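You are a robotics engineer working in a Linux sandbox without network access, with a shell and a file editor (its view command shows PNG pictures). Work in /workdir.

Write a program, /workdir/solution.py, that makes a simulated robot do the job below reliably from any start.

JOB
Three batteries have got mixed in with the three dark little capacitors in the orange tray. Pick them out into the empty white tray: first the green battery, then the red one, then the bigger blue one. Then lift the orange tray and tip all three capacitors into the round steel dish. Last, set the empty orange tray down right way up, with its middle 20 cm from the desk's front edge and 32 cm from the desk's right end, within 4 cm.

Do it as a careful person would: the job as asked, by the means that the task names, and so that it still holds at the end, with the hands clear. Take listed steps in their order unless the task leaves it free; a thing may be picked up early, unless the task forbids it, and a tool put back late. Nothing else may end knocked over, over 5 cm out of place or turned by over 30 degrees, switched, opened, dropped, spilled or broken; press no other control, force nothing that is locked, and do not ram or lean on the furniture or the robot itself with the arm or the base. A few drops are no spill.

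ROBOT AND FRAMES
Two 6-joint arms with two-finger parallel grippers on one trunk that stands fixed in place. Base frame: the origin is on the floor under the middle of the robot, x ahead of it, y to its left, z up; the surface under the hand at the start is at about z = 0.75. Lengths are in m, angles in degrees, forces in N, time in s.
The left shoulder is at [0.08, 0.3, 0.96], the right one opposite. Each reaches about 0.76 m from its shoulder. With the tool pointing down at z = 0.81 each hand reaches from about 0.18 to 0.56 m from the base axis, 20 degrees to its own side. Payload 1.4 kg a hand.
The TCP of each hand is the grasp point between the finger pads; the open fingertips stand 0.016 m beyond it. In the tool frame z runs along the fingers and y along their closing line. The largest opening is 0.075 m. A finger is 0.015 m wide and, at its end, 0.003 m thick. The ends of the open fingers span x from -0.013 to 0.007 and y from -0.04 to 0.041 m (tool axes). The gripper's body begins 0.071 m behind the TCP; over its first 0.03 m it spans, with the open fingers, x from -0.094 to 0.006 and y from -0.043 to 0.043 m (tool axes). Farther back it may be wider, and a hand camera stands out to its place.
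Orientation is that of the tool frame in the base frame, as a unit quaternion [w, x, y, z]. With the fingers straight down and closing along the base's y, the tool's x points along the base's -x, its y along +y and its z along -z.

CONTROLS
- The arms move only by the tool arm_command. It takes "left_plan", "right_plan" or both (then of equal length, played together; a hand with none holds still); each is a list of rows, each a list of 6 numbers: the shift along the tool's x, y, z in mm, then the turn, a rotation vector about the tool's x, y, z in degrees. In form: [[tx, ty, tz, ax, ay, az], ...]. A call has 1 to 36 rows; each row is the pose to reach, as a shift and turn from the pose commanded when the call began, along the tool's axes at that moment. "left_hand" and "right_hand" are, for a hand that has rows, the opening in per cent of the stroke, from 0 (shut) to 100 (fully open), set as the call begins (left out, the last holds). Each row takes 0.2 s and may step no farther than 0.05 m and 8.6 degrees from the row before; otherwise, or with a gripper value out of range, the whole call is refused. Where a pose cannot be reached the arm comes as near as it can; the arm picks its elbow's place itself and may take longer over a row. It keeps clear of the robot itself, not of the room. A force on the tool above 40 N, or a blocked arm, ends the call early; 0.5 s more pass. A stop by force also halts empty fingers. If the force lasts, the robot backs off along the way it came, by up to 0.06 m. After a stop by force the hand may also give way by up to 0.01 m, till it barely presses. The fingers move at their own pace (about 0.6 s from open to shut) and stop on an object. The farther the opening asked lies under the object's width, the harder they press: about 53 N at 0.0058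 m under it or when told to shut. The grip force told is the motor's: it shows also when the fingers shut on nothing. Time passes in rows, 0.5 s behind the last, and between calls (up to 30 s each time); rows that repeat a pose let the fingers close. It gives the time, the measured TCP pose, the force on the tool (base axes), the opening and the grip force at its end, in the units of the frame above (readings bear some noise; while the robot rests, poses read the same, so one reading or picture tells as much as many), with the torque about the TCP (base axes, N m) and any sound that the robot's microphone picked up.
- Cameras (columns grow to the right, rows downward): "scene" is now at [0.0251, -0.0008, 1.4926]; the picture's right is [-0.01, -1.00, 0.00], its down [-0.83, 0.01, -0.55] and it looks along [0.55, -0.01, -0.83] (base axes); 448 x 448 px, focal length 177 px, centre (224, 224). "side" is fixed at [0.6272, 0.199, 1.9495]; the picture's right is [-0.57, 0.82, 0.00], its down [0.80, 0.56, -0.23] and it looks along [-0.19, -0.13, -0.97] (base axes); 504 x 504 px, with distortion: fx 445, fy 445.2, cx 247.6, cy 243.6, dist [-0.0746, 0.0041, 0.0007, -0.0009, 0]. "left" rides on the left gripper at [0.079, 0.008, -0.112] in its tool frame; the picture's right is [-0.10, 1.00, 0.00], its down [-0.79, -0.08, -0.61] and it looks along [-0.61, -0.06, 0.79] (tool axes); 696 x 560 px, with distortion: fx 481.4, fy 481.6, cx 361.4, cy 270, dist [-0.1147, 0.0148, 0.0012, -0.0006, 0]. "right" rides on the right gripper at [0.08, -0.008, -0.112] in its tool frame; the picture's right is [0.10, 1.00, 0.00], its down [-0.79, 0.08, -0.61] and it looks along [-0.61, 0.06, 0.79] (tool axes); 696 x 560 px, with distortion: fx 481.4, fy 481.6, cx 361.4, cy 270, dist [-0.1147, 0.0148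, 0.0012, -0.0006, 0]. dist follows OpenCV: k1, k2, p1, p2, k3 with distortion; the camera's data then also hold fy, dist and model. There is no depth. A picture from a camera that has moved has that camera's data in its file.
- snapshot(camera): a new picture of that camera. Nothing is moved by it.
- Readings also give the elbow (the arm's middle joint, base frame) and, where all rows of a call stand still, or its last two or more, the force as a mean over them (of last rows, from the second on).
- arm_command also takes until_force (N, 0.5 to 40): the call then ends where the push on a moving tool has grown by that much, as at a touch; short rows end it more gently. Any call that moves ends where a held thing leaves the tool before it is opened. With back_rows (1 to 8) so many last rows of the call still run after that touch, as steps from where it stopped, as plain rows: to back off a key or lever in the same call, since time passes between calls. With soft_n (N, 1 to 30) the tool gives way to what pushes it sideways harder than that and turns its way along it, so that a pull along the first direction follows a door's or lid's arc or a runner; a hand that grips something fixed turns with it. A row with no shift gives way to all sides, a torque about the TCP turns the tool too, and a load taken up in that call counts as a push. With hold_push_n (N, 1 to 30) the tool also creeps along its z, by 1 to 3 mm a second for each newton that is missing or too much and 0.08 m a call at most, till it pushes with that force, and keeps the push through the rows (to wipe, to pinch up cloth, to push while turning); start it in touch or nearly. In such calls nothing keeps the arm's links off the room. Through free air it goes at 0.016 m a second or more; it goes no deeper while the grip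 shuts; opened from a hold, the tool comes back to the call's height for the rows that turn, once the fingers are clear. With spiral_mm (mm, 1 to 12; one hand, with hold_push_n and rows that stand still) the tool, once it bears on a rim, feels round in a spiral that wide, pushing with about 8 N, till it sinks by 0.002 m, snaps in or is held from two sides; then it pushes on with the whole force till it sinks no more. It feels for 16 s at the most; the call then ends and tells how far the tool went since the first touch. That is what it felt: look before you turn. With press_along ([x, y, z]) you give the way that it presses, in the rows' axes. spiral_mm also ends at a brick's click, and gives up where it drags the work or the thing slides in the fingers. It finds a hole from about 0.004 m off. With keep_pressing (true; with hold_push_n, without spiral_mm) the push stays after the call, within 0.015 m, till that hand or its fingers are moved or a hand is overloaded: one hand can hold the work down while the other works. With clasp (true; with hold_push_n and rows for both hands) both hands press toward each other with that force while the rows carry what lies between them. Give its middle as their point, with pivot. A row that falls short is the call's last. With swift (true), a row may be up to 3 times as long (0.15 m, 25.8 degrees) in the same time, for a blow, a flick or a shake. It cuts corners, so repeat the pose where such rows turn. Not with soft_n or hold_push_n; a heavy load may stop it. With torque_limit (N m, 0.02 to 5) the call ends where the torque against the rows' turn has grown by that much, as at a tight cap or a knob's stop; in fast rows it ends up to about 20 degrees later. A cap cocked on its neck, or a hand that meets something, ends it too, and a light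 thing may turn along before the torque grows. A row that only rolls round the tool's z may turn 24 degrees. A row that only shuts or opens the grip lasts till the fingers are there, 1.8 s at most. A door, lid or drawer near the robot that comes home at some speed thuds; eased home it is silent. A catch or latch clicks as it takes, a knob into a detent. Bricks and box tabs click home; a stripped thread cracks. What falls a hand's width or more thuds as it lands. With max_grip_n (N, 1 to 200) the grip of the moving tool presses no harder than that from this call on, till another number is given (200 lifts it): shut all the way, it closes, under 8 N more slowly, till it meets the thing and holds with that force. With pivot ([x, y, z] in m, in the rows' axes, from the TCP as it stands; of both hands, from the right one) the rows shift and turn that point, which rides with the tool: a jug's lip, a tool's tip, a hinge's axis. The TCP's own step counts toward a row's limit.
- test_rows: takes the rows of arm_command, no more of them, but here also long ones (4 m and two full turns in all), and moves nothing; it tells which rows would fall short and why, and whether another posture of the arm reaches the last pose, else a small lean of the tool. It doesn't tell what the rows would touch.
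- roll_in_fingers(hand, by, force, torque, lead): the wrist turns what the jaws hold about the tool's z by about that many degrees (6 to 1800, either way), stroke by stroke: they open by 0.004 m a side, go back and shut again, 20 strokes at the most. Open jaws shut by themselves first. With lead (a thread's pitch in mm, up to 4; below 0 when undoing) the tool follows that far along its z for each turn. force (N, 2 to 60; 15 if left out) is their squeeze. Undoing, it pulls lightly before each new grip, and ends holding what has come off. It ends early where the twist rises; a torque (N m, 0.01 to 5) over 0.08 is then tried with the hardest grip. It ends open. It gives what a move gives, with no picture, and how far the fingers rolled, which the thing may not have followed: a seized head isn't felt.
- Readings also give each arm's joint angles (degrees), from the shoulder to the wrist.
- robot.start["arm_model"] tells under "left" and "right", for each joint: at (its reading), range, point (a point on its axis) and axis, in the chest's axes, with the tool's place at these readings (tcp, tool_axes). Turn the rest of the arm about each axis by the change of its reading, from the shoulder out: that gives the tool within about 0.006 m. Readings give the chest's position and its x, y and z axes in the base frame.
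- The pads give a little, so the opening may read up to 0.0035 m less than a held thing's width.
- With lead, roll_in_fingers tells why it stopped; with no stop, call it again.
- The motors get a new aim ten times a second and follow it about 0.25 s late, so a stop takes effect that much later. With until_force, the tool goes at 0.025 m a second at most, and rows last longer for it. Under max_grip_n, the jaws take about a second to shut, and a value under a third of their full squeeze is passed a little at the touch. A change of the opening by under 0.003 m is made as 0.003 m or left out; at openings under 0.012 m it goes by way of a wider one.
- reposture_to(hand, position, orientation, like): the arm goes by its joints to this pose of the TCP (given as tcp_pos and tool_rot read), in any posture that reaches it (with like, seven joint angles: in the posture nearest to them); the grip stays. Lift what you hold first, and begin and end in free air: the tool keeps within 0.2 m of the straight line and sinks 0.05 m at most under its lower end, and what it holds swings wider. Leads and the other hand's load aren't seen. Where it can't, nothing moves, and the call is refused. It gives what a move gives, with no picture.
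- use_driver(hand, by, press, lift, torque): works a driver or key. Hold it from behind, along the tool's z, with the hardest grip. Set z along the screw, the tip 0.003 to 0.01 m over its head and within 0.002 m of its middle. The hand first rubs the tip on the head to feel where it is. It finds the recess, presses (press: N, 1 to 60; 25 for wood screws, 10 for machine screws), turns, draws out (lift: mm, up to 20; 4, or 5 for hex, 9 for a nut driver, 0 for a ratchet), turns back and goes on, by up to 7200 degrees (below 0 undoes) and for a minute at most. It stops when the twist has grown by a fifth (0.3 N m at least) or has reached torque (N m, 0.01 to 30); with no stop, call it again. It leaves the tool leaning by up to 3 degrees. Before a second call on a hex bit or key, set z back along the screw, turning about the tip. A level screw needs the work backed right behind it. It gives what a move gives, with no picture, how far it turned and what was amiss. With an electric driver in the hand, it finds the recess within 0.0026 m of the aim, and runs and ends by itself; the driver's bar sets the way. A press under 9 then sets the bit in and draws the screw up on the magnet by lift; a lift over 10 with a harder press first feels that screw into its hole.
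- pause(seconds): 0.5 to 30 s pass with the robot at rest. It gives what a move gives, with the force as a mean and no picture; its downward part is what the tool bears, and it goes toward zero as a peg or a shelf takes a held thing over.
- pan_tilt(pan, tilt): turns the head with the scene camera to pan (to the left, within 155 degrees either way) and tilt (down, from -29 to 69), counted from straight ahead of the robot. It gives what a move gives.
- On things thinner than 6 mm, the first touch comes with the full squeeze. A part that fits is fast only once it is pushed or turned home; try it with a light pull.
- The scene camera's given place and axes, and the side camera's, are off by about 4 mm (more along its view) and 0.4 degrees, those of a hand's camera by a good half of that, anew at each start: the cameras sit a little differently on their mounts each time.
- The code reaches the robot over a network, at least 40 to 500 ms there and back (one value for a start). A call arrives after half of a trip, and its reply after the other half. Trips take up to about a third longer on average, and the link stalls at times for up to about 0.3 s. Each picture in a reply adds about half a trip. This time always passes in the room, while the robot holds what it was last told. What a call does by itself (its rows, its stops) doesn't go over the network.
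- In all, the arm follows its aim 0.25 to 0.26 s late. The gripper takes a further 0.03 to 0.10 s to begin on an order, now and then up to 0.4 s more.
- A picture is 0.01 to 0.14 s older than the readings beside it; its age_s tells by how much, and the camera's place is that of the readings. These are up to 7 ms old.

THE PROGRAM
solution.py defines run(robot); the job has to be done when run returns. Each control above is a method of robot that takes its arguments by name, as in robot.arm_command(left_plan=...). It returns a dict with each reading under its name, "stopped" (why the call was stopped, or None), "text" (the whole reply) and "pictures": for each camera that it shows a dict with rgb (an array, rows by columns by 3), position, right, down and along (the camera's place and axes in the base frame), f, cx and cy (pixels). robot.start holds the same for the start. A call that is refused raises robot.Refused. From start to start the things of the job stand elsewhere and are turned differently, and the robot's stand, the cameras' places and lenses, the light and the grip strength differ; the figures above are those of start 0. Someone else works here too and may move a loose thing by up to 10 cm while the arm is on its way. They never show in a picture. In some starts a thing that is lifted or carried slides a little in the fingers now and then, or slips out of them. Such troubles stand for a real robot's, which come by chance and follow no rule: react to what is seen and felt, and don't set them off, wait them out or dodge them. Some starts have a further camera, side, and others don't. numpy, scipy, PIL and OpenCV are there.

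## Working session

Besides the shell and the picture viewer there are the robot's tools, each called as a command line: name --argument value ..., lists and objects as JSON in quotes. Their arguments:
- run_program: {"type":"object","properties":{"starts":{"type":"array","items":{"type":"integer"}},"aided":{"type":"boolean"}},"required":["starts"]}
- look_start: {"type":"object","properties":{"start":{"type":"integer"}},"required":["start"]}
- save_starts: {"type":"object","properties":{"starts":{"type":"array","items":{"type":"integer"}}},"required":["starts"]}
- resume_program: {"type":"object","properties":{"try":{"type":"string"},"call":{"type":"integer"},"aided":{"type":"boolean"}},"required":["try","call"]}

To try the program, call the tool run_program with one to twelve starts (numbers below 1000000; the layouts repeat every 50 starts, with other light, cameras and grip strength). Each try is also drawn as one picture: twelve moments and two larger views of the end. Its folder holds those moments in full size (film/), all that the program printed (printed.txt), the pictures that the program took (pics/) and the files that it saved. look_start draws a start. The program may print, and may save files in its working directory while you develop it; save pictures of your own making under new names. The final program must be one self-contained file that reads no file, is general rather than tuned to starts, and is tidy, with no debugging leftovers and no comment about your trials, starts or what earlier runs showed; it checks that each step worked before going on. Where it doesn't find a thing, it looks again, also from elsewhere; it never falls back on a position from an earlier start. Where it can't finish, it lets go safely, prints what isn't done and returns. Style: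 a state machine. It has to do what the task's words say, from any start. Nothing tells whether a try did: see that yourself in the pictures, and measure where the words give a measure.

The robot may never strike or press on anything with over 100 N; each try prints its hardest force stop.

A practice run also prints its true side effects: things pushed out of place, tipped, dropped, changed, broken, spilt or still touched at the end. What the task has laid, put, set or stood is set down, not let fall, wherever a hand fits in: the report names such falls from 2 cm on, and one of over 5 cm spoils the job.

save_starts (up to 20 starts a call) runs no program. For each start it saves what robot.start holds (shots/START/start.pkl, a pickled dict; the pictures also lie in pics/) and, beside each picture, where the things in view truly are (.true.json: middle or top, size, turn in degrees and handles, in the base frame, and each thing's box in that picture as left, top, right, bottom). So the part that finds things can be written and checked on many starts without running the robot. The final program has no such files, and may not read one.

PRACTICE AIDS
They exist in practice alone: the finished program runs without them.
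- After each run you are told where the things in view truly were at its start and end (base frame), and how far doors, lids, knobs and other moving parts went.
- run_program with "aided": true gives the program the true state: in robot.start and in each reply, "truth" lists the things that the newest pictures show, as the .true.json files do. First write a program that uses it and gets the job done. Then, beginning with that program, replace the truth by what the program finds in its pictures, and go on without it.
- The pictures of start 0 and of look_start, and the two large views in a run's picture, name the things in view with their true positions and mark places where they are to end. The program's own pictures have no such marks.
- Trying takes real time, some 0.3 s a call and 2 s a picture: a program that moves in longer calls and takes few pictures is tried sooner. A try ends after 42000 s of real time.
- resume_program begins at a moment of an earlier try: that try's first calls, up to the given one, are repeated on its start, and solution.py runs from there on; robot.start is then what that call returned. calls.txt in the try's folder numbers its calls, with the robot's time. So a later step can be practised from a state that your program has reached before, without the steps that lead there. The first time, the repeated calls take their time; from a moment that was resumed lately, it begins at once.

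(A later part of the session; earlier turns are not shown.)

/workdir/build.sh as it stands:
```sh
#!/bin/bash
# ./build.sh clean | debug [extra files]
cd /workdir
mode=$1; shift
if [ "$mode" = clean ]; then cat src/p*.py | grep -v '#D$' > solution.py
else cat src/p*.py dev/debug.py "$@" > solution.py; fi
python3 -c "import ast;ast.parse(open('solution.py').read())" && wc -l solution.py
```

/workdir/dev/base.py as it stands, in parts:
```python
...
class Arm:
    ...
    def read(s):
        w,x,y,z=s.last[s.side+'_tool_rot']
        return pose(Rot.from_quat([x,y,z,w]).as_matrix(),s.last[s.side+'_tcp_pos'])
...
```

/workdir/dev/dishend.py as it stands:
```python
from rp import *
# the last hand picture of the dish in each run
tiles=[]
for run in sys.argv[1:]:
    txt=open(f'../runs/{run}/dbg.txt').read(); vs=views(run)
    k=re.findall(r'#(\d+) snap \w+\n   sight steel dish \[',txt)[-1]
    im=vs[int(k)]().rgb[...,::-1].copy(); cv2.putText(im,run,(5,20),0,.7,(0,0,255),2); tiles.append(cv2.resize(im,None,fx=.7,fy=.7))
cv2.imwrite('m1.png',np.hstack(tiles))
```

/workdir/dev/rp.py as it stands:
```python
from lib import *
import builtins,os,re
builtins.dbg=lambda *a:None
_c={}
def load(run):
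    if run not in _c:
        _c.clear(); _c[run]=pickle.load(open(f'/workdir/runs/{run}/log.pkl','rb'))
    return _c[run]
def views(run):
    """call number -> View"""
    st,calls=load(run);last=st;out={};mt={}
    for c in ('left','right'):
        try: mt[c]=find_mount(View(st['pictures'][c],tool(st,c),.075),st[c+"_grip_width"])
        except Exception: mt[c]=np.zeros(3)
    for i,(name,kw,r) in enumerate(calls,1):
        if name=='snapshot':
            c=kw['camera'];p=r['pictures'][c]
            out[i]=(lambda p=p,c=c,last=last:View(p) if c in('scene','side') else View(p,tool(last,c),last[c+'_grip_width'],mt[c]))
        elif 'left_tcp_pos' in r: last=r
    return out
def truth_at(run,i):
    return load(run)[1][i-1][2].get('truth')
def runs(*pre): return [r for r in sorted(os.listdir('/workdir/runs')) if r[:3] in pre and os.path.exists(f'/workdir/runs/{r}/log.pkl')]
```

run_program --starts '[172,173,174,175,176,177,178,179,180,181,182,183]' --aided false

```text
start 172: the program ran to its end; ended at 249 s after 135 calls; force stops 0; side effects: none; picture: runs/044_start172/film.png
truly, at the start (base frame, m): small battery middle [0.505, 0.24, 0.759], turned 0.0 degrees; battery tray middle [0.512, 0.494, 0.758], turned -178.0 degrees; small battery middle [0.505, 0.2, 0.759], turned 0.0 degrees; aa battery middle [0.505, 0.16, 0.761], turned 0.0 degrees; capacitor tray middle [0.52, 0.2, 0.76], turned -90.0 degrees; steel parts dish middle [0.496, 0.019, 0.771], turned -177.0 degrees; capacitor middle [0.555, 0.249, 0.759], turned -90.0 degrees; capacitor middle [0.555, 0.164, 0.76], turned -90.0 degrees; bare desk strip top [0.48, 0.07, 0.75], turned -90.0 degrees; power resistor middle [0.686, -0.308, 0.758], turned -84.0 degrees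; glass fuse middle [0.692, -0.202, 0.757], turned -98.0 degrees; precision screwdriver middle [0.723, -0.421, 0.756], turned -6.0 degrees; power resistor middle [0.73, -0.31, 0.758], turned -89.0 degrees; parts tray middle [0.735, -0.27, 0.758], turned -92.0 degrees; blown fuse middle [0.732, -0.204, 0.757], turned -88.0 degrees; precision screwdriver middle [0.733, -0.454, 0.756], turned 3.0 degrees
truly, at the end (base frame, m): small battery middle [0.507, 0.526, 0.759], turned 2.0 degrees; battery tray middle [0.512, 0.494, 0.758], turned -178.0 degrees; small battery middle [0.507, 0.492, 0.759], turned 2.0 degrees; aa battery middle [0.505, 0.458, 0.761], turned 3.0 degrees; capacitor tray middle [0.559, -0.189, 0.76], turned -88.0 degrees; steel parts dish middle [0.496, 0.019, 0.771], turned -177.0 degrees; capacitor middle [0.488, 0.049, 0.769], turned -177.0 degrees; capacitor middle [0.474, 0.032, 0.768], turned -33.0 degrees; capacitor middle [0.518, 0.042, 0.77], turned -50.0 degrees; bare desk strip top [0.48, 0.07, 0.75], turned -90.0 degrees
truly, parts that move: computer power button slides from 0 (shut) to 2 (open) mm: -0 at the start, -0 to -0 on the way, -0 at the end
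off goal [11.2  0.1]
The job is done.

start 173: the program ran to its end; ended at 223 s after 135 calls; force stops 0; side effects: none; picture: runs/044_start173/film.png
truly, at the start (base frame, m): small battery middle [0.555, 0.24, 0.759], turned 0.0 degrees; battery tray middle [0.56, 0.404, 0.758], turned 6.0 degrees; small battery middle [0.555, 0.2, 0.759], turned 0.0 degrees; aa battery middle [0.555, 0.16, 0.761], turned 0.0 degrees; capacitor tray middle [0.57, 0.2, 0.76], turned -90.0 degrees; steel parts dish middle [0.523, 0.007, 0.771], turned 112.0 degrees; capacitor middle [0.605, 0.249, 0.759], turned -90.0 degrees; capacitor middle [0.608, 0.209, 0.758], turned -90.0 degrees; capacitor middle [0.605, 0.164, 0.76], turned -90.0 degrees; bare desk strip top [0.53, 0.07, 0.75], turned -90.0 degrees; power resistor middle [0.736, -0.308, 0.758], turned -84.0 degrees; glass fuse middle [0.742, -0.202, 0.757], turned -98.0 degrees; precision screwdriver middle [0.773, -0.421, 0.756], turned -6.0 degrees; case screw middle [0.752, 0.158, 0.756], turned 50.0 degrees; power resistor middle [0.78, -0.31, 0.758], turned -89.0 degrees; parts tray middle [0.785, -0.27, 0.758], turned -92.0 degrees
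truly, at the end (base frame, m): small battery middle [0.558, 0.435, 0.759], turned -1.0 degrees; battery tray middle [0.56, 0.404, 0.758], turned 6.0 degrees; small battery middle [0.555, 0.395, 0.759], turned -1.0 degrees; aa battery middle [0.549, 0.358, 0.761], turned -1.0 degrees; capacitor tray middle [0.597, -0.189, 0.76], turned -87.0 degrees; steel parts dish middle [0.523, 0.007, 0.771], turned 112.0 degrees; capacitor middle [0.507, 0.047, 0.769], turned -138.0 degrees; capacitor middle [0.479, 0.018, 0.768], turned -6.0 degrees; capacitor middle [0.563, 0.036, 0.77], turned -60.0 degrees; bare desk strip top [0.53, 0.07, 0.75], turned -90.0 degrees
truly, parts that move: computer power button slides from 0 (shut) to 2 (open) mm: -0 at the start, -0 to -0 on the way, -0 at the end
off goal [-2.9 -3.7]
The job is done.

start 174: the program ran to its end; ended at 203 s after 137 calls; force stops 0; side effects: none; picture: runs/044_start174/film.png
truly, at the start (base frame, m): small battery middle [0.505, 0.19, 0.759], turned 0.0 degrees; battery tray middle [0.506, 0.354, 0.758], turned -95.0 degrees; small battery middle [0.505, 0.15, 0.759], turned 0.0 degrees; aa battery middle [0.505, 0.11, 0.761], turned 0.0 degrees; capacitor tray middle [0.52, 0.15, 0.76], turned -90.0 degrees; steel parts dish middle [0.44, -0.042, 0.771], turned -72.0 degrees; capacitor middle [0.555, 0.199, 0.759], turned -90.0 degrees; capacitor middle [0.555, 0.114, 0.76], turned -90.0 degrees; bare desk strip top [0.48, 0.02, 0.75], turned -90.0 degrees; power resistor middle [0.686, -0.358, 0.758], turned -84.0 degrees; glass fuse middle [0.692, -0.252, 0.757], turned -98.0 degrees; power resistor middle [0.73, -0.36, 0.758], turned -89.0 degrees; blown fuse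 middle [0.732, -0.254, 0.757], turned -88.0 degrees; parts tray middle [0.735, -0.32, 0.758], turned -92.0 degrees; precision screwdriver middle [0.723, -0.471, 0.756], turned -6.0 degrees; precision screwdriver middle [0.733, -0.504, 0.756], turned 3.0 degrees
truly, at the end (base frame, m): small battery middle [0.501, 0.386, 0.759], turned -3.0 degrees; battery tray middle [0.506, 0.354, 0.758], turned -95.0 degrees; small battery middle [0.503, 0.355, 0.759], turned -3.0 degrees; aa battery middle [0.493, 0.321, 0.761], turned -3.0 degrees; capacitor tray middle [0.562, -0.246, 0.76], turned -94.0 degrees; steel parts dish middle [0.44, -0.042, 0.771], turned -72.0 degrees; capacitor middle [0.432, -0.023, 0.769], turned 125.0 degrees; capacitor middle [0.445, -0.009, 0.768], turned -56.0 degrees; capacitor middle [0.45, 0.001, 0.77], turned -17.0 degrees; bare desk strip top [0.48, 0.02, 0.75], turned -90.0 degrees
off goal [13.  -7.7]
The job is done.

start 175: the program ran to its end; ended at 223 s after 137 calls; force stops 0; side effects: none; picture: runs/044_start175/film.png
truly, at the start (base frame, m): small battery middle [0.505, 0.19, 0.759], turned 0.0 degrees; battery tray middle [0.524, 0.392, 0.758], turned -23.0 degrees; small battery middle [0.505, 0.15, 0.759], turned 0.0 degrees; aa battery middle [0.505, 0.11, 0.761], turned 0.0 degrees; capacitor tray middle [0.52, 0.15, 0.76], turned -90.0 degrees; steel parts dish middle [0.517, -0.056, 0.771], turned 94.0 degrees; capacitor middle [0.555, 0.199, 0.759], turned -90.0 degrees; capacitor middle [0.558, 0.159, 0.758], turned -90.0 degrees; capacitor middle [0.555, 0.114, 0.76], turned -90.0 degrees; bare desk strip top [0.48, 0.02, 0.75], turned -90.0 degrees; power resistor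 middle [0.686, -0.358, 0.758], turned -84.0 degrees; glass fuse middle [0.692, -0.252, 0.757], turned -98.0 degrees; power resistor middle [0.73, -0.36, 0.758], turned -89.0 degrees; blown fuse middle [0.732, -0.254, 0.757], turned -88.0 degrees; parts tray middle [0.735, -0.32, 0.758], turned -92.0 degrees; precision screwdriver middle [0.723, -0.471, 0.756], turned -6.0 degrees
truly, at the end (base frame, m): small battery middle [0.519, 0.428, 0.759], turned 1.0 degrees; battery tray middle [0.526, 0.392, 0.758], turned -23.0 degrees; small battery middle [0.526, 0.396, 0.759], turned 1.0 degrees; aa battery middle [0.516, 0.358, 0.761], turned 1.0 degrees; capacitor tray middle [0.554, -0.225, 0.76], turned -90.0 degrees; steel parts dish middle [0.517, -0.056, 0.771], turned 94.0 degrees; capacitor middle [0.518, -0.017, 0.769], turned -172.0 degrees; capacitor middle [0.522, -0.052, 0.768], turned 136.0 degrees; capacitor middle [0.53, -0.031, 0.77], turned -11.0 degrees; bare desk strip top [0.48, 0.02, 0.75], turned -90.0 degrees
off goal [1.4 4.3]
The job is done.

start 176: the program ran to its end; ended at 275 s after 164 calls; force stops 0; side effects: none; picture: runs/044_start176/film.png
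truly, at the start (base frame, m): small battery middle [0.505, 0.19, 0.759], turned 0.0 degrees; battery tray middle [0.501, 0.346, 0.758], turned 160.0 degrees; small battery middle [0.505, 0.15, 0.759], turned 0.0 degrees; aa battery middle [0.505, 0.11, 0.761], turned 0.0 degrees; capacitor tray middle [0.52, 0.15, 0.76], turned -90.0 degrees; steel parts dish middle [0.461, -0.056, 0.771], turned 174.0 degrees; capacitor middle [0.555, 0.199, 0.759], turned -90.0 degrees; capacitor middle [0.555, 0.114, 0.76], turned -90.0 degrees; bare desk strip top [0.48, 0.02, 0.75], turned -90.0 degrees; power resistor middle [0.686, -0.358, 0.758], turned -84.0 degrees; glass fuse middle [0.692, -0.252, 0.757], turned -98.0 degrees; power resistor middle [0.73, -0.36, 0.758], turned -89.0 degrees; blown fuse middle [0.732, -0.254, 0.757], turned -88.0 degrees; parts tray middle [0.735, -0.32, 0.758], turned -92.0 degrees; precision screwdriver middle [0.723, -0.471, 0.756], turned -6.0 degrees; case screw middle [0.702, 0.108, 0.756], turned 50.0 degrees
truly, at the end (base frame, m): small battery middle [0.497, 0.379, 0.759], turned 0.0 degrees; battery tray middle [0.501, 0.346, 0.758], turned 160.0 degrees; small battery middle [0.498, 0.345, 0.759], turned 0.0 degrees; aa battery middle [0.489, 0.317, 0.761], turned 1.0 degrees; capacitor tray middle [0.565, -0.233, 0.76], turned -135.0 degrees; steel parts dish middle [0.449, -0.152, 0.771], turned 174.0 degrees; capacitor middle [0.447, -0.151, 0.769], turned 92.0 degrees; capacitor middle [0.407, -0.116, 0.768], turned 54.0 degrees; capacitor middle [0.453, -0.11, 0.77], turned 37.0 degrees; bare desk strip top [0.48, 0.02, 0.75], turned -90.0 degrees
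truly, parts that move: computer power button slides from 0 (shut) to 2 (open) mm: -0 at the start, -0 to -0 on the way, -0 at the end
Trouble: the left arm was stopped in row 5 (left hand): the held thing left the tool; the commanded pose is now the measured one
off goal [12.8  3. ]
The job is done.

start 177: the program ran to its end; ended at 185 s after 104 calls; force stops 0; side effects: none; picture: runs/044_start177/film.png
truly, at the start (base frame, m): small battery middle [0.455, 0.19, 0.759], turned 0.0 degrees; battery tray middle [0.455, 0.345, 0.758], turned -43.0 degrees; small battery middle [0.455, 0.15, 0.759], turned 0.0 degrees; aa battery middle [0.455, 0.11, 0.761], turned 0.0 degrees; capacitor tray middle [0.47, 0.15, 0.76], turned -90.0 degrees; steel parts dish middle [0.445, -0.039, 0.771], turned -96.0 degrees; capacitor middle [0.505, 0.199, 0.759], turned -90.0 degrees; capacitor middle [0.508, 0.159, 0.758], turned -90.0 degrees; capacitor middle [0.505, 0.114, 0.76], turned -90.0 degrees; bare desk strip top [0.43, 0.02, 0.75], turned -90.0 degrees; power resistor middle [0.636, -0.358, 0.758], turned -84.0 degrees; glass fuse middle [0.642, -0.252, 0.757], turned -98.0 degrees; power resistor middle [0.68, -0.36, 0.758], turned -89.0 degrees; blown fuse middle [0.682, -0.254, 0.757], turned -88.0 degrees; parts tray middle [0.685, -0.32, 0.758], turned -92.0 degrees; precision screwdriver middle [0.673, -0.471, 0.756], turned -6.0 degrees
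truly, at the end (base frame, m): small battery middle [0.449, 0.371, 0.759], turned 0.0 degrees; battery tray middle [0.455, 0.345, 0.758], turned -43.0 degrees; small battery middle [0.451, 0.338, 0.759], turned -1.0 degrees; aa battery middle [0.453, 0.302, 0.761], turned 15.0 degrees; capacitor tray middle [0.486, -0.217, 0.76], turned -104.0 degrees; steel parts dish middle [0.445, -0.039, 0.771], turned -96.0 degrees; capacitor middle [0.455, -0.008, 0.769], turned -150.0 degrees; capacitor middle [0.403, -0.028, 0.768], turned -27.0 degrees; capacitor middle [0.469, -0.025, 0.77], turned -5.0 degrees; bare desk strip top [0.43, 0.02, 0.75], turned -90.0 degrees; plastic jug middle [0.534, 0.687, 0.818], turned -10.0 degrees
off goal [-15.   16.3]
The job is done.

start 178: the program ran to its end; ended at 214 s after 115 calls; force stops 0; side effects: none; picture: runs/044_start178/film.png
truly, at the start (base frame, m): small battery middle [0.505, 0.24, 0.759], turned 0.0 degrees; battery tray middle [0.51, 0.418, 0.758], turned -104.0 degrees; small battery middle [0.505, 0.2, 0.759], turned 0.0 degrees; aa battery middle [0.505, 0.16, 0.761], turned 0.0 degrees; capacitor tray middle [0.52, 0.2, 0.76], turned -90.0 degrees; steel parts dish middle [0.487, 0.016, 0.771], turned -4.0 degrees; capacitor middle [0.555, 0.249, 0.759], turned -90.0 degrees; capacitor middle [0.558, 0.209, 0.758], turned -90.0 degrees; capacitor middle [0.555, 0.164, 0.76], turned -90.0 degrees; bare desk strip top [0.48, 0.07, 0.75], turned -90.0 degrees; power resistor middle [0.686, -0.308, 0.758], turned -84.0 degrees; glass fuse middle [0.692, -0.202, 0.757], turned -98.0 degrees; precision screwdriver middle [0.723, -0.421, 0.756], turned -6.0 degrees; power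 resistor middle [0.73, -0.31, 0.758], turned -89.0 degrees; parts tray middle [0.735, -0.27, 0.758], turned -92.0 degrees; case screw middle [0.702, 0.158, 0.756], turned 50.0 degrees
truly, at the end (base frame, m): small battery middle [0.504, 0.453, 0.759], turned -1.0 degrees; battery tray middle [0.511, 0.418, 0.758], turned -104.0 degrees; small battery middle [0.505, 0.421, 0.759], turned -2.0 degrees; aa battery middle [0.504, 0.386, 0.761], turned -1.0 degrees; capacitor tray middle [0.529, -0.17, 0.76], turned -108.0 degrees; steel parts dish middle [0.487, 0.016, 0.771], turned -4.0 degrees; capacitor middle [0.531, 0.024, 0.775], turned -150.0 degrees; capacitor middle [0.468, 0.055, 0.779], turned -9.0 degrees; capacitor middle [0.527, 0.048, 0.77], turned -51.0 degrees; bare desk strip top [0.48, 0.07, 0.75], turned -90.0 degrees
off goal [-21.4  15.4]
The job is done.

start 179: the program ran to its end; ended at 168 s after 115 calls; force stops 0; side effects: none; picture: runs/044_start179/film.png
truly, at the start (base frame, m): small battery middle [0.505, 0.19, 0.759], turned 0.0 degrees; battery tray middle [0.529, 0.435, 0.758], turned 15.0 degrees; small battery middle [0.505, 0.15, 0.759], turned 0.0 degrees; aa battery middle [0.505, 0.11, 0.761], turned 0.0 degrees; capacitor tray middle [0.52, 0.15, 0.76], turned -90.0 degrees; steel parts dish middle [0.559, -0.031, 0.771], turned 177.0 degrees; capacitor middle [0.555, 0.199, 0.759], turned -90.0 degrees; capacitor middle [0.555, 0.114, 0.76], turned -90.0 degrees; bare desk strip top [0.48, 0.02, 0.75], turned -90.0 degrees; power resistor middle [0.686, -0.358, 0.758], turned -84.0 degrees; glass fuse middle [0.692, -0.252, 0.757], turned -98.0 degrees; power resistor middle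 [0.73, -0.36, 0.758], turned -89.0 degrees; blown fuse middle [0.732, -0.254, 0.757], turned -88.0 degrees; parts tray middle [0.735, -0.32, 0.758], turned -92.0 degrees; precision screwdriver middle [0.723, -0.471, 0.756], turned -6.0 degrees; case screw middle [0.702, 0.108, 0.756], turned 50.0 degrees
truly, at the end (base frame, m): small battery middle [0.527, 0.467, 0.759], turned 0.0 degrees; battery tray middle [0.529, 0.435, 0.758], turned 15.0 degrees; small battery middle [0.529, 0.436, 0.759], turned -1.0 degrees; aa battery middle [0.515, 0.398, 0.761], turned -1.0 degrees; capacitor tray middle [0.565, -0.241, 0.76], turned -89.0 degrees; steel parts dish middle [0.559, -0.031, 0.771], turned 177.0 degrees; capacitor middle [0.591, -0.071, 0.769], turned 56.0 degrees; capacitor middle [0.548, -0.076, 0.77], turned 171.0 degrees; bare desk strip top [0.48, 0.02, 0.75], turned -90.0 degrees
truly, parts that move: computer power button slides from 0 (shut) to 2 (open) mm: -0 at the start, -0 to -0 on the way, -0 at the end
off goal [16.7 -4.2]
The job is done.

start 180: the program ran to its end; ended at 279 s after 166 calls; force stops 0; side effects: none; picture: runs/044_start180/film.png
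truly, at the start (base frame, m): small battery middle [0.505, 0.19, 0.759], turned 0.0 degrees; battery tray middle [0.514, 0.38, 0.758], turned -170.0 degrees; small battery middle [0.505, 0.15, 0.759], turned 0.0 degrees; aa battery middle [0.505, 0.11, 0.761], turned 0.0 degrees; capacitor tray middle [0.52, 0.15, 0.76], turned -90.0 degrees; steel parts dish middle [0.499, -0.035, 0.771], turned 174.0 degrees; capacitor middle [0.555, 0.199, 0.759], turned -90.0 degrees; capacitor middle [0.555, 0.114, 0.76], turned -90.0 degrees; bare desk strip top [0.48, 0.02, 0.75], turned -90.0 degrees; power resistor middle [0.686, -0.358, 0.758], turned -84.0 degrees; glass fuse middle [0.692, -0.252, 0.757], turned -98.0 degrees; power resistor middle [0.73, -0.36, 0.758], turned -89.0 degrees; blown fuse middle [0.732, -0.254, 0.757], turned -88.0 degrees; parts tray middle [0.735, -0.32, 0.758], turned -92.0 degrees; precision screwdriver middle [0.723, -0.471, 0.756], turned -6.0 degrees; case screw middle [0.702, 0.108, 0.756], turned 50.0 degrees
truly, at the end (base frame, m): small battery middle [0.509, 0.413, 0.759], turned -1.0 degrees; battery tray middle [0.514, 0.38, 0.758], turned -170.0 degrees; small battery middle [0.508, 0.383, 0.759], turned 0.0 degrees; aa battery middle [0.506, 0.346, 0.761], turned 179.0 degrees; capacitor tray middle [0.564, -0.232, 0.76], turned -76.0 degrees; steel parts dish middle [0.499, -0.036, 0.771], turned 175.0 degrees; capacitor middle [0.51, -0.022, 0.769], turned 149.0 degrees; capacitor middle [0.455, -0.037, 0.768], turned 87.0 degrees; capacitor middle [0.533, -0.006, 0.77], turned -22.0 degrees; bare desk strip top [0.48, 0.02, 0.75], turned -90.0 degrees
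Trouble: the left arm was stopped in row 5 (left hand): the held thing left the tool; the commanded pose is now the measured one
off goal [13.2 -0.9]
The job is done.

start 181: the program ran to its end; ended at 251 s after 135 calls; force stops 0; side effects: none; picture: runs/044_start181/film.png
truly, at the start (base frame, m): small battery middle [0.505, 0.14, 0.759], turned 0.0 degrees; battery tray middle [0.519, 0.337, 0.758], turned -74.0 degrees; small battery middle [0.505, 0.1, 0.759], turned 0.0 degrees; aa battery middle [0.505, 0.06, 0.761], turned 0.0 degrees; capacitor tray middle [0.52, 0.1, 0.76], turned -90.0 degrees; steel parts dish middle [0.434, -0.094, 0.771], turned -101.0 degrees; capacitor middle [0.555, 0.149, 0.759], turned -90.0 degrees; capacitor middle [0.558, 0.109, 0.758], turned -90.0 degrees; capacitor middle [0.555, 0.064, 0.76], turned -90.0 degrees; bare desk strip top [0.48, -0.03, 0.75], turned -90.0 degrees; glass fuse middle [0.692, -0.302, 0.757], turned -98.0 degrees; power resistor middle [0.686, -0.408, 0.758], turned -84.0 degrees; parts tray middle [0.735, -0.37, 0.758], turned -92.0 degrees; power resistor middle [0.73, -0.41, 0.758], turned -89.0 degrees; plastic jug middle [0.584, 0.637, 0.818], turned -10.0 degrees; precision screwdriver middle [0.723, -0.521, 0.756], turned -6.0 degrees
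truly, at the end (base frame, m): small battery middle [0.526, 0.373, 0.759], turned 3.0 degrees; battery tray middle [0.52, 0.337, 0.758], turned -74.0 degrees; small battery middle [0.514, 0.344, 0.759], turned 3.0 degrees; aa battery middle [0.507, 0.31, 0.761], turned 3.0 degrees; capacitor tray middle [0.567, -0.281, 0.76], turned -89.0 degrees; steel parts dish middle [0.434, -0.094, 0.771], turned -101.0 degrees; capacitor middle [0.414, -0.043, 0.769], turned -155.0 degrees; capacitor middle [0.439, -0.078, 0.768], turned 152.0 degrees; capacitor middle [0.47, -0.074, 0.77], turned -34.0 degrees; bare desk strip top [0.48, -0.03, 0.75], turned -90.0 degrees; plastic jug middle [0.584, 0.637, 0.818], turned -10.0 degrees
off goal [17.2  4.1]
The job is done.

start 182: the program ran to its end; ended at 212 s after 134 calls; force stops 0; side effects: none; picture: runs/044_start182/film.png
truly, at the start (base frame, m): small battery middle [0.505, 0.19, 0.759], turned 0.0 degrees; battery tray middle [0.503, 0.408, 0.758], turned 142.0 degrees; small battery middle [0.505, 0.15, 0.759], turned 0.0 degrees; aa battery middle [0.505, 0.11, 0.761], turned 0.0 degrees; capacitor tray middle [0.52, 0.15, 0.76], turned -90.0 degrees; steel parts dish middle [0.514, -0.039, 0.771], turned 95.0 degrees; capacitor middle [0.555, 0.199, 0.759], turned -90.0 degrees; capacitor middle [0.555, 0.114, 0.76], turned -90.0 degrees; bare desk strip top [0.48, 0.02, 0.75], turned -90.0 degrees; power resistor middle [0.686, -0.358, 0.758], turned -84.0 degrees; glass fuse middle [0.692, -0.252, 0.757], turned -98.0 degrees; power resistor middle [0.73, -0.36, 0.758], turned -89.0 degrees; blown fuse middle [0.732, -0.254, 0.757], turned -88.0 degrees; parts tray middle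 [0.735, -0.32, 0.758], turned -92.0 degrees; precision screwdriver middle [0.723, -0.471, 0.756], turned -6.0 degrees; case screw middle [0.702, 0.108, 0.756], turned 50.0 degrees
truly, at the end (base frame, m): small battery middle [0.509, 0.439, 0.759], turned 3.0 degrees; battery tray middle [0.503, 0.408, 0.758], turned 142.0 degrees; small battery middle [0.5, 0.405, 0.759], turned 3.0 degrees; aa battery middle [0.493, 0.373, 0.761], turned 3.0 degrees; capacitor tray middle [0.557, -0.248, 0.76], turned -88.0 degrees; steel parts dish middle [0.514, -0.039, 0.771], turned 95.0 degrees; capacitor middle [0.451, -0.031, 0.782], turned 15.0 degrees; capacitor middle [0.496, -0.02, 0.768], turned -17.0 degrees; capacitor middle [0.54, -0.011, 0.77], turned -14.0 degrees; bare desk strip top [0.48, 0.02, 0.75], turned -90.0 degrees
off goal [ 9.4 -7.7]
The job is done.

start 183: the program ran to its end; ended at 181 s after 105 calls; force stops 0; side effects: none; picture: runs/044_start183/film.png
truly, at the start (base frame, m): small battery middle [0.505, 0.24, 0.759], turned 0.0 degrees; battery tray middle [0.508, 0.39, 0.758], turned 177.0 degrees; small battery middle [0.505, 0.2, 0.759], turned 0.0 degrees; aa battery middle [0.505, 0.16, 0.761], turned 0.0 degrees; capacitor tray middle [0.52, 0.2, 0.76], turned -90.0 degrees; steel parts dish middle [0.481, 0.013, 0.771], turned -18.0 degrees; capacitor middle [0.555, 0.249, 0.759], turned -90.0 degrees; capacitor middle [0.555, 0.164, 0.76], turned -90.0 degrees; bare desk strip top [0.48, 0.07, 0.75], turned -90.0 degrees; power resistor middle [0.686, -0.308, 0.758], turned -84.0 degrees; glass fuse middle [0.692, -0.202, 0.757], turned -98.0 degrees; precision screwdriver middle [0.723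, -0.421, 0.756], turned -6.0 degrees; power resistor middle [0.73, -0.31, 0.758], turned -89.0 degrees; parts tray middle [0.735, -0.27, 0.758], turned -92.0 degrees; precision screwdriver middle [0.733, -0.454, 0.756], turned 3.0 degrees; blown fuse middle [0.732, -0.204, 0.757], turned -88.0 degrees
truly, at the end (base frame, m): small battery middle [0.501, 0.424, 0.759], turned 2.0 degrees; battery tray middle [0.508, 0.39, 0.758], turned 177.0 degrees; small battery middle [0.496, 0.39, 0.759], turned 2.0 degrees; aa battery middle [0.497, 0.358, 0.761], turned 2.0 degrees; capacitor tray middle [0.534, -0.179, 0.76], turned -89.0 degrees; steel parts dish middle [0.481, 0.013, 0.771], turned -18.0 degrees; capacitor middle [0.467, 0.034, 0.769], turned -176.0 degrees; capacitor middle [0.482, 0.056, 0.768], turned -68.0 degrees; capacitor middle [0.502, 0.053, 0.77], turned -38.0 degrees; bare desk strip top [0.48, 0.07, 0.75], turned -90.0 degrees
truly, parts that move: computer power button slides from 0 (shut) to 2 (open) mm: -0 at the start, -0 to -0 on the way, -0 at the end
off goal [-18.1  -0.6]
The job is done.
```

```bash
cd /workdir; for d in runs/044_*; do echo ${d#runs/044_} $(grep -E '^[A-Z]' $d/dbg.txt | awk '{printf "%s ", substr($1,1,2) (($1=="CHECK")?substr($2,1,1):"")}') $(grep -c 'None TRUE' $d/dbg.txt); done; cd dev; ./py dishend.py 044_start179 044_start182 044_start176
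```

```text
start172 SU LO PI PL LO PI PL LO PI PL TA PO SE CHT SE SU TA SE CHT SE SU SU 0
start173 SU LO PI PL LO PI PL LO PI PL TA PO SE CHT SE SU TA SE CHT SE SU SU 0
start174 SU LO PI PL LO PI PL LO PI PL TA PO SE CHT SE SU TA SE CHT SE SU SU 0
start175 SU LO PI PL LO PI PL LO PI PL TA PO SE CHT SE SU TA SE CHT SE SU SU 0
start176 SU LO PI PL LO PI PL LO PI PL TA PO SE CHT SE SU TA TR RE SU CHF SE SU TA PO SE CHT SE SU SU 0
start177 SU LO PI PL LO PI PL LO PI PL TA PO SE CHT SE SU SU 0
start178 SU LO PI PL LO PI PL LO PI PL TA PO SE CHT SE SU SU 0
start179 SU LO PI PL LO PI PL LO PI PL TA PO SE CHT SE SU SU 0
start180 SU LO PI PL LO PI PL LO PI PL TA TR RE SU CHF SE SU TA PO SE CHT SE SU TA SE CHT SE SU SU 0
start181 SU LO PI PL LO PI PL LO PI PL TA PO SE CHT SE SU TA SE CHT SE SU SU 0
start182 SU LO PI PL LO PI PL LO PI PL TA PO SE CHT SE SU TA SE CHT SE SU SU 0
start183 SU LO PI PL LO PI PL LO PI PL TA PO SE CHT SE SU SU 0
```

View /workdir/dev/m1.png

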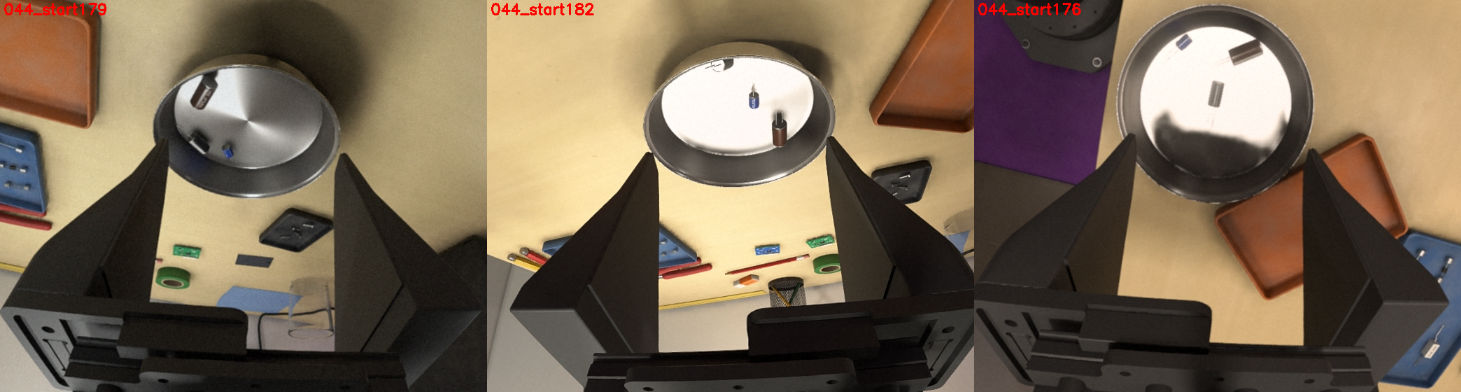

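```bash
cd /workdir; for s in 176 180; do grep -v '^  #' runs/044_start$s/dbg.txt | grep -A28 -m1 'TAKE TRAY' | cut -c1-130 | grep -v 'miss\|span'; echo; done | head -60
```

```text
TAKE TRAY
   grip left 0.8 (array([-9.2, 78.5, 20.1]), array([ 6.4,  0. , -7.7]))
   sight steel dish [463.8 -55.4] yaw 39.7 s0.99 d0.8 e[ 0.6  0.9 -0.9] TRUE
   sight orange tray [523.  151.5] yaw 179.3 s0.99 d1.2 e[ 0.3  2.4 -1.1] TRUE
   grip left 0.8 (array([-9.2, 78.5, 20.1]), array([ 6.4,  0. , -7.7]))
   sight orange tray [523.3 151.3] yaw -0.4 s0.98 d2.9 e[ 0.5  2.6 -4.2] TRUE
   held 0.97 [-1.3 -0.7  1.8] [-0.6 -1.3 -0.1]
POUR
   dish wood 0.0
   pour -1.0 0
SET DOWN
   spot False [608.4 -38. ] 15
   held 0.85 [-4.6 -0.6  7.3] [-1.5 -6.  -0.4]
CHECK TRAY
   sight orange tray [603.3 -41.7] yaw 12.7 s0.98 d0.9 e[0.1 1.6 0.8] TRUE
   contents 836
SEARCH
SURVEY
room [ 558.4 -238. ] [array([503.6, 345.9]), array([ 452.2, -152.6]), array([603.3, -41.7])] specks []
TAKE TRAY
   grip left 0.67 (array([ 6.5, 78.5, 20.5]), array([ 5.7,  0. , -8.2]))
   sight steel dish [ 451.4 -150.8] yaw 28.3 s0.99 d0.8 e[0.4 1.1 1.3] TRUE
   sight orange tray [604.4 -41.3] yaw 13.0 s0.99 d1.0 e[ 0.2  1.5 -1. ] TRUE
   grip left 0.24 (array([-53.5,  -5.8,  20.1]), array([-0. , -6.4, -7.7]))
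   sight orange tray [602.6 -43.6] yaw 13.6 s0.99 d2.3 e[ 0.1  0.9 -0.6] TRUE

TAKE TRAY
   grip left 0.4 (array([-53.5,   9.2,  20.1]), array([-0. , -6.4, -7.7]))
   grip right 0.19 (array([-53.5, -33.5,  20.5]), array([ 0. ,  5.7, -8.2]))
   sight steel dish [497.3 -50.4] yaw 2.5 s0.99 d0.8 e[-3.2 -3.4  8.7] TRUE
   sight orange tray [523.6 143.6] yaw 0.9 s0.99 d1.4 e[-2.1 -3.   6.4] TRUE
   grip left 0.8 (array([-9.2, 78.5, 20.1]), array([ 6.4,  0. , -7.7]))
   sight orange tray [522.1 145.8] yaw 1.2 s0.99 d1.3 e[-1.2 -3.4 10.7] TRUE
TROUBLE Trouble('the left arm was stopped in row 5 (left hand): the held thing left the tool; the commanded pose is now the measur
RECOVER
SURVEY
room [ 554.4 -229.7] [array([516. , 383.4]), array([497.3, -50.4]), array([519.6, 156.4])] specks []
CHECK FALLEN
   held 1.0 [ 4.4 10.4 -8.8] [-0.2 -1.5  1.1]
   sight orange tray [518.4 145. ] yaw 0.7 s0.99 d2.1 e[-0.9 -2.1  3.6] TRUE
SEARCH
SURVEY
room [ 554.4 -229.7] [array([516. , 383.4]), array([497.3, -50.4]), array([518.4, 145. ])] specks []
TAKE TRAY
   grip left 0.8 (array([  9.2, -78.5,  20.1]), array([-6.4,  0. , -7.7]))
   sight steel dish [496.1 -51.5] yaw 76.4 s0.99 d0.8 e[-3.6 -3.4  8.8] TRUE
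   sight orange tray [517.1 146.7] yaw -179.4 s0.99 d1.5 e[-2.  -2.8  6.3] TRUE
   grip left 0.8 (array([  9.2, -78.5,  20.1]), array([-6.4,  0. , -7.7]))
   sight orange tray [516.  149.5] yaw -179.0 s0.98 d2.4 e[-1.2 -3.3 10.6] TRUE
   held 0.99 [ 1.7 -0.9  2.9] [-0.7 -0.9  0.2]
POUR
```

```bash
cd /workdir; rm -rf src_v6; cp -r src src_v6; ./build.sh clean; cp solution.py dev/clean_045.py; awk 'length>120' solution.py | wc -l; grep -n -i 'dbg\|open(\|truth\|pickle\|#D\|time\.' solution.py | head; diff dev/clean_042.py solution.py | grep '^>' | cut -c1-130 | tail -12; python3 - <<'E'
import ast,re
s=open('/workdir/solution.py').read(); t=ast.parse(s)
names=[n.name for n in ast.walk(t) if isinstance(n,(ast.FunctionDef,ast.ClassDef))]+[x.id for n in t.body if isinstance(n,ast.Assign) for g in n.targets for x in ast.walk(g) if isinstance(x,ast.Name)]
print('unused:',[n for n in names if len(re.findall(r'\b'+n+r'\b',s))<2])
E
```

```text
1700 solution.py
0
>         outline = norm(np.gradient(cv2.GaussianBlur(shape, (0, 0), 1.0)), axis=0)[25:95, 25:95]
>         _, contrast, _, shift = cv2.minMaxLoc(cv2.matchTemplate(edges[window], outline / outline.sum(), cv2.TM_CCOEFF))
>     return error @ view.tool[:3, :3] if min(contrasts) > 0.25 and norm(error) < 0.012 else np.zeros(3)
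>             frame = match_cylinder(np.where(coloured, 2.0, (0.4 - bare) * view.sample(view.free, pixels)), part)
>         self.mount = find_mount(View(robot.start["pictures"][side], self.tone, self.tool, self.opening), self.opening)
>         self.carried = 0                   # the area that the tray's contents covered when it was last lifted,
>         self.tipped = self.dropped = 0     # how much of it has been tipped out, and the most that it has fallen with
>         self.carried = area
>         self.emptied, self.tipped = True, self.tipped + self.carried
>         if self.load is ORANGE:
>             self.may_lean, self.dropped = True, max(self.dropped, self.carried)
>         all_tipped = self.emptied and not self.leftovers and self.tipped >= 0.7 * self.dropped
unused: []
```

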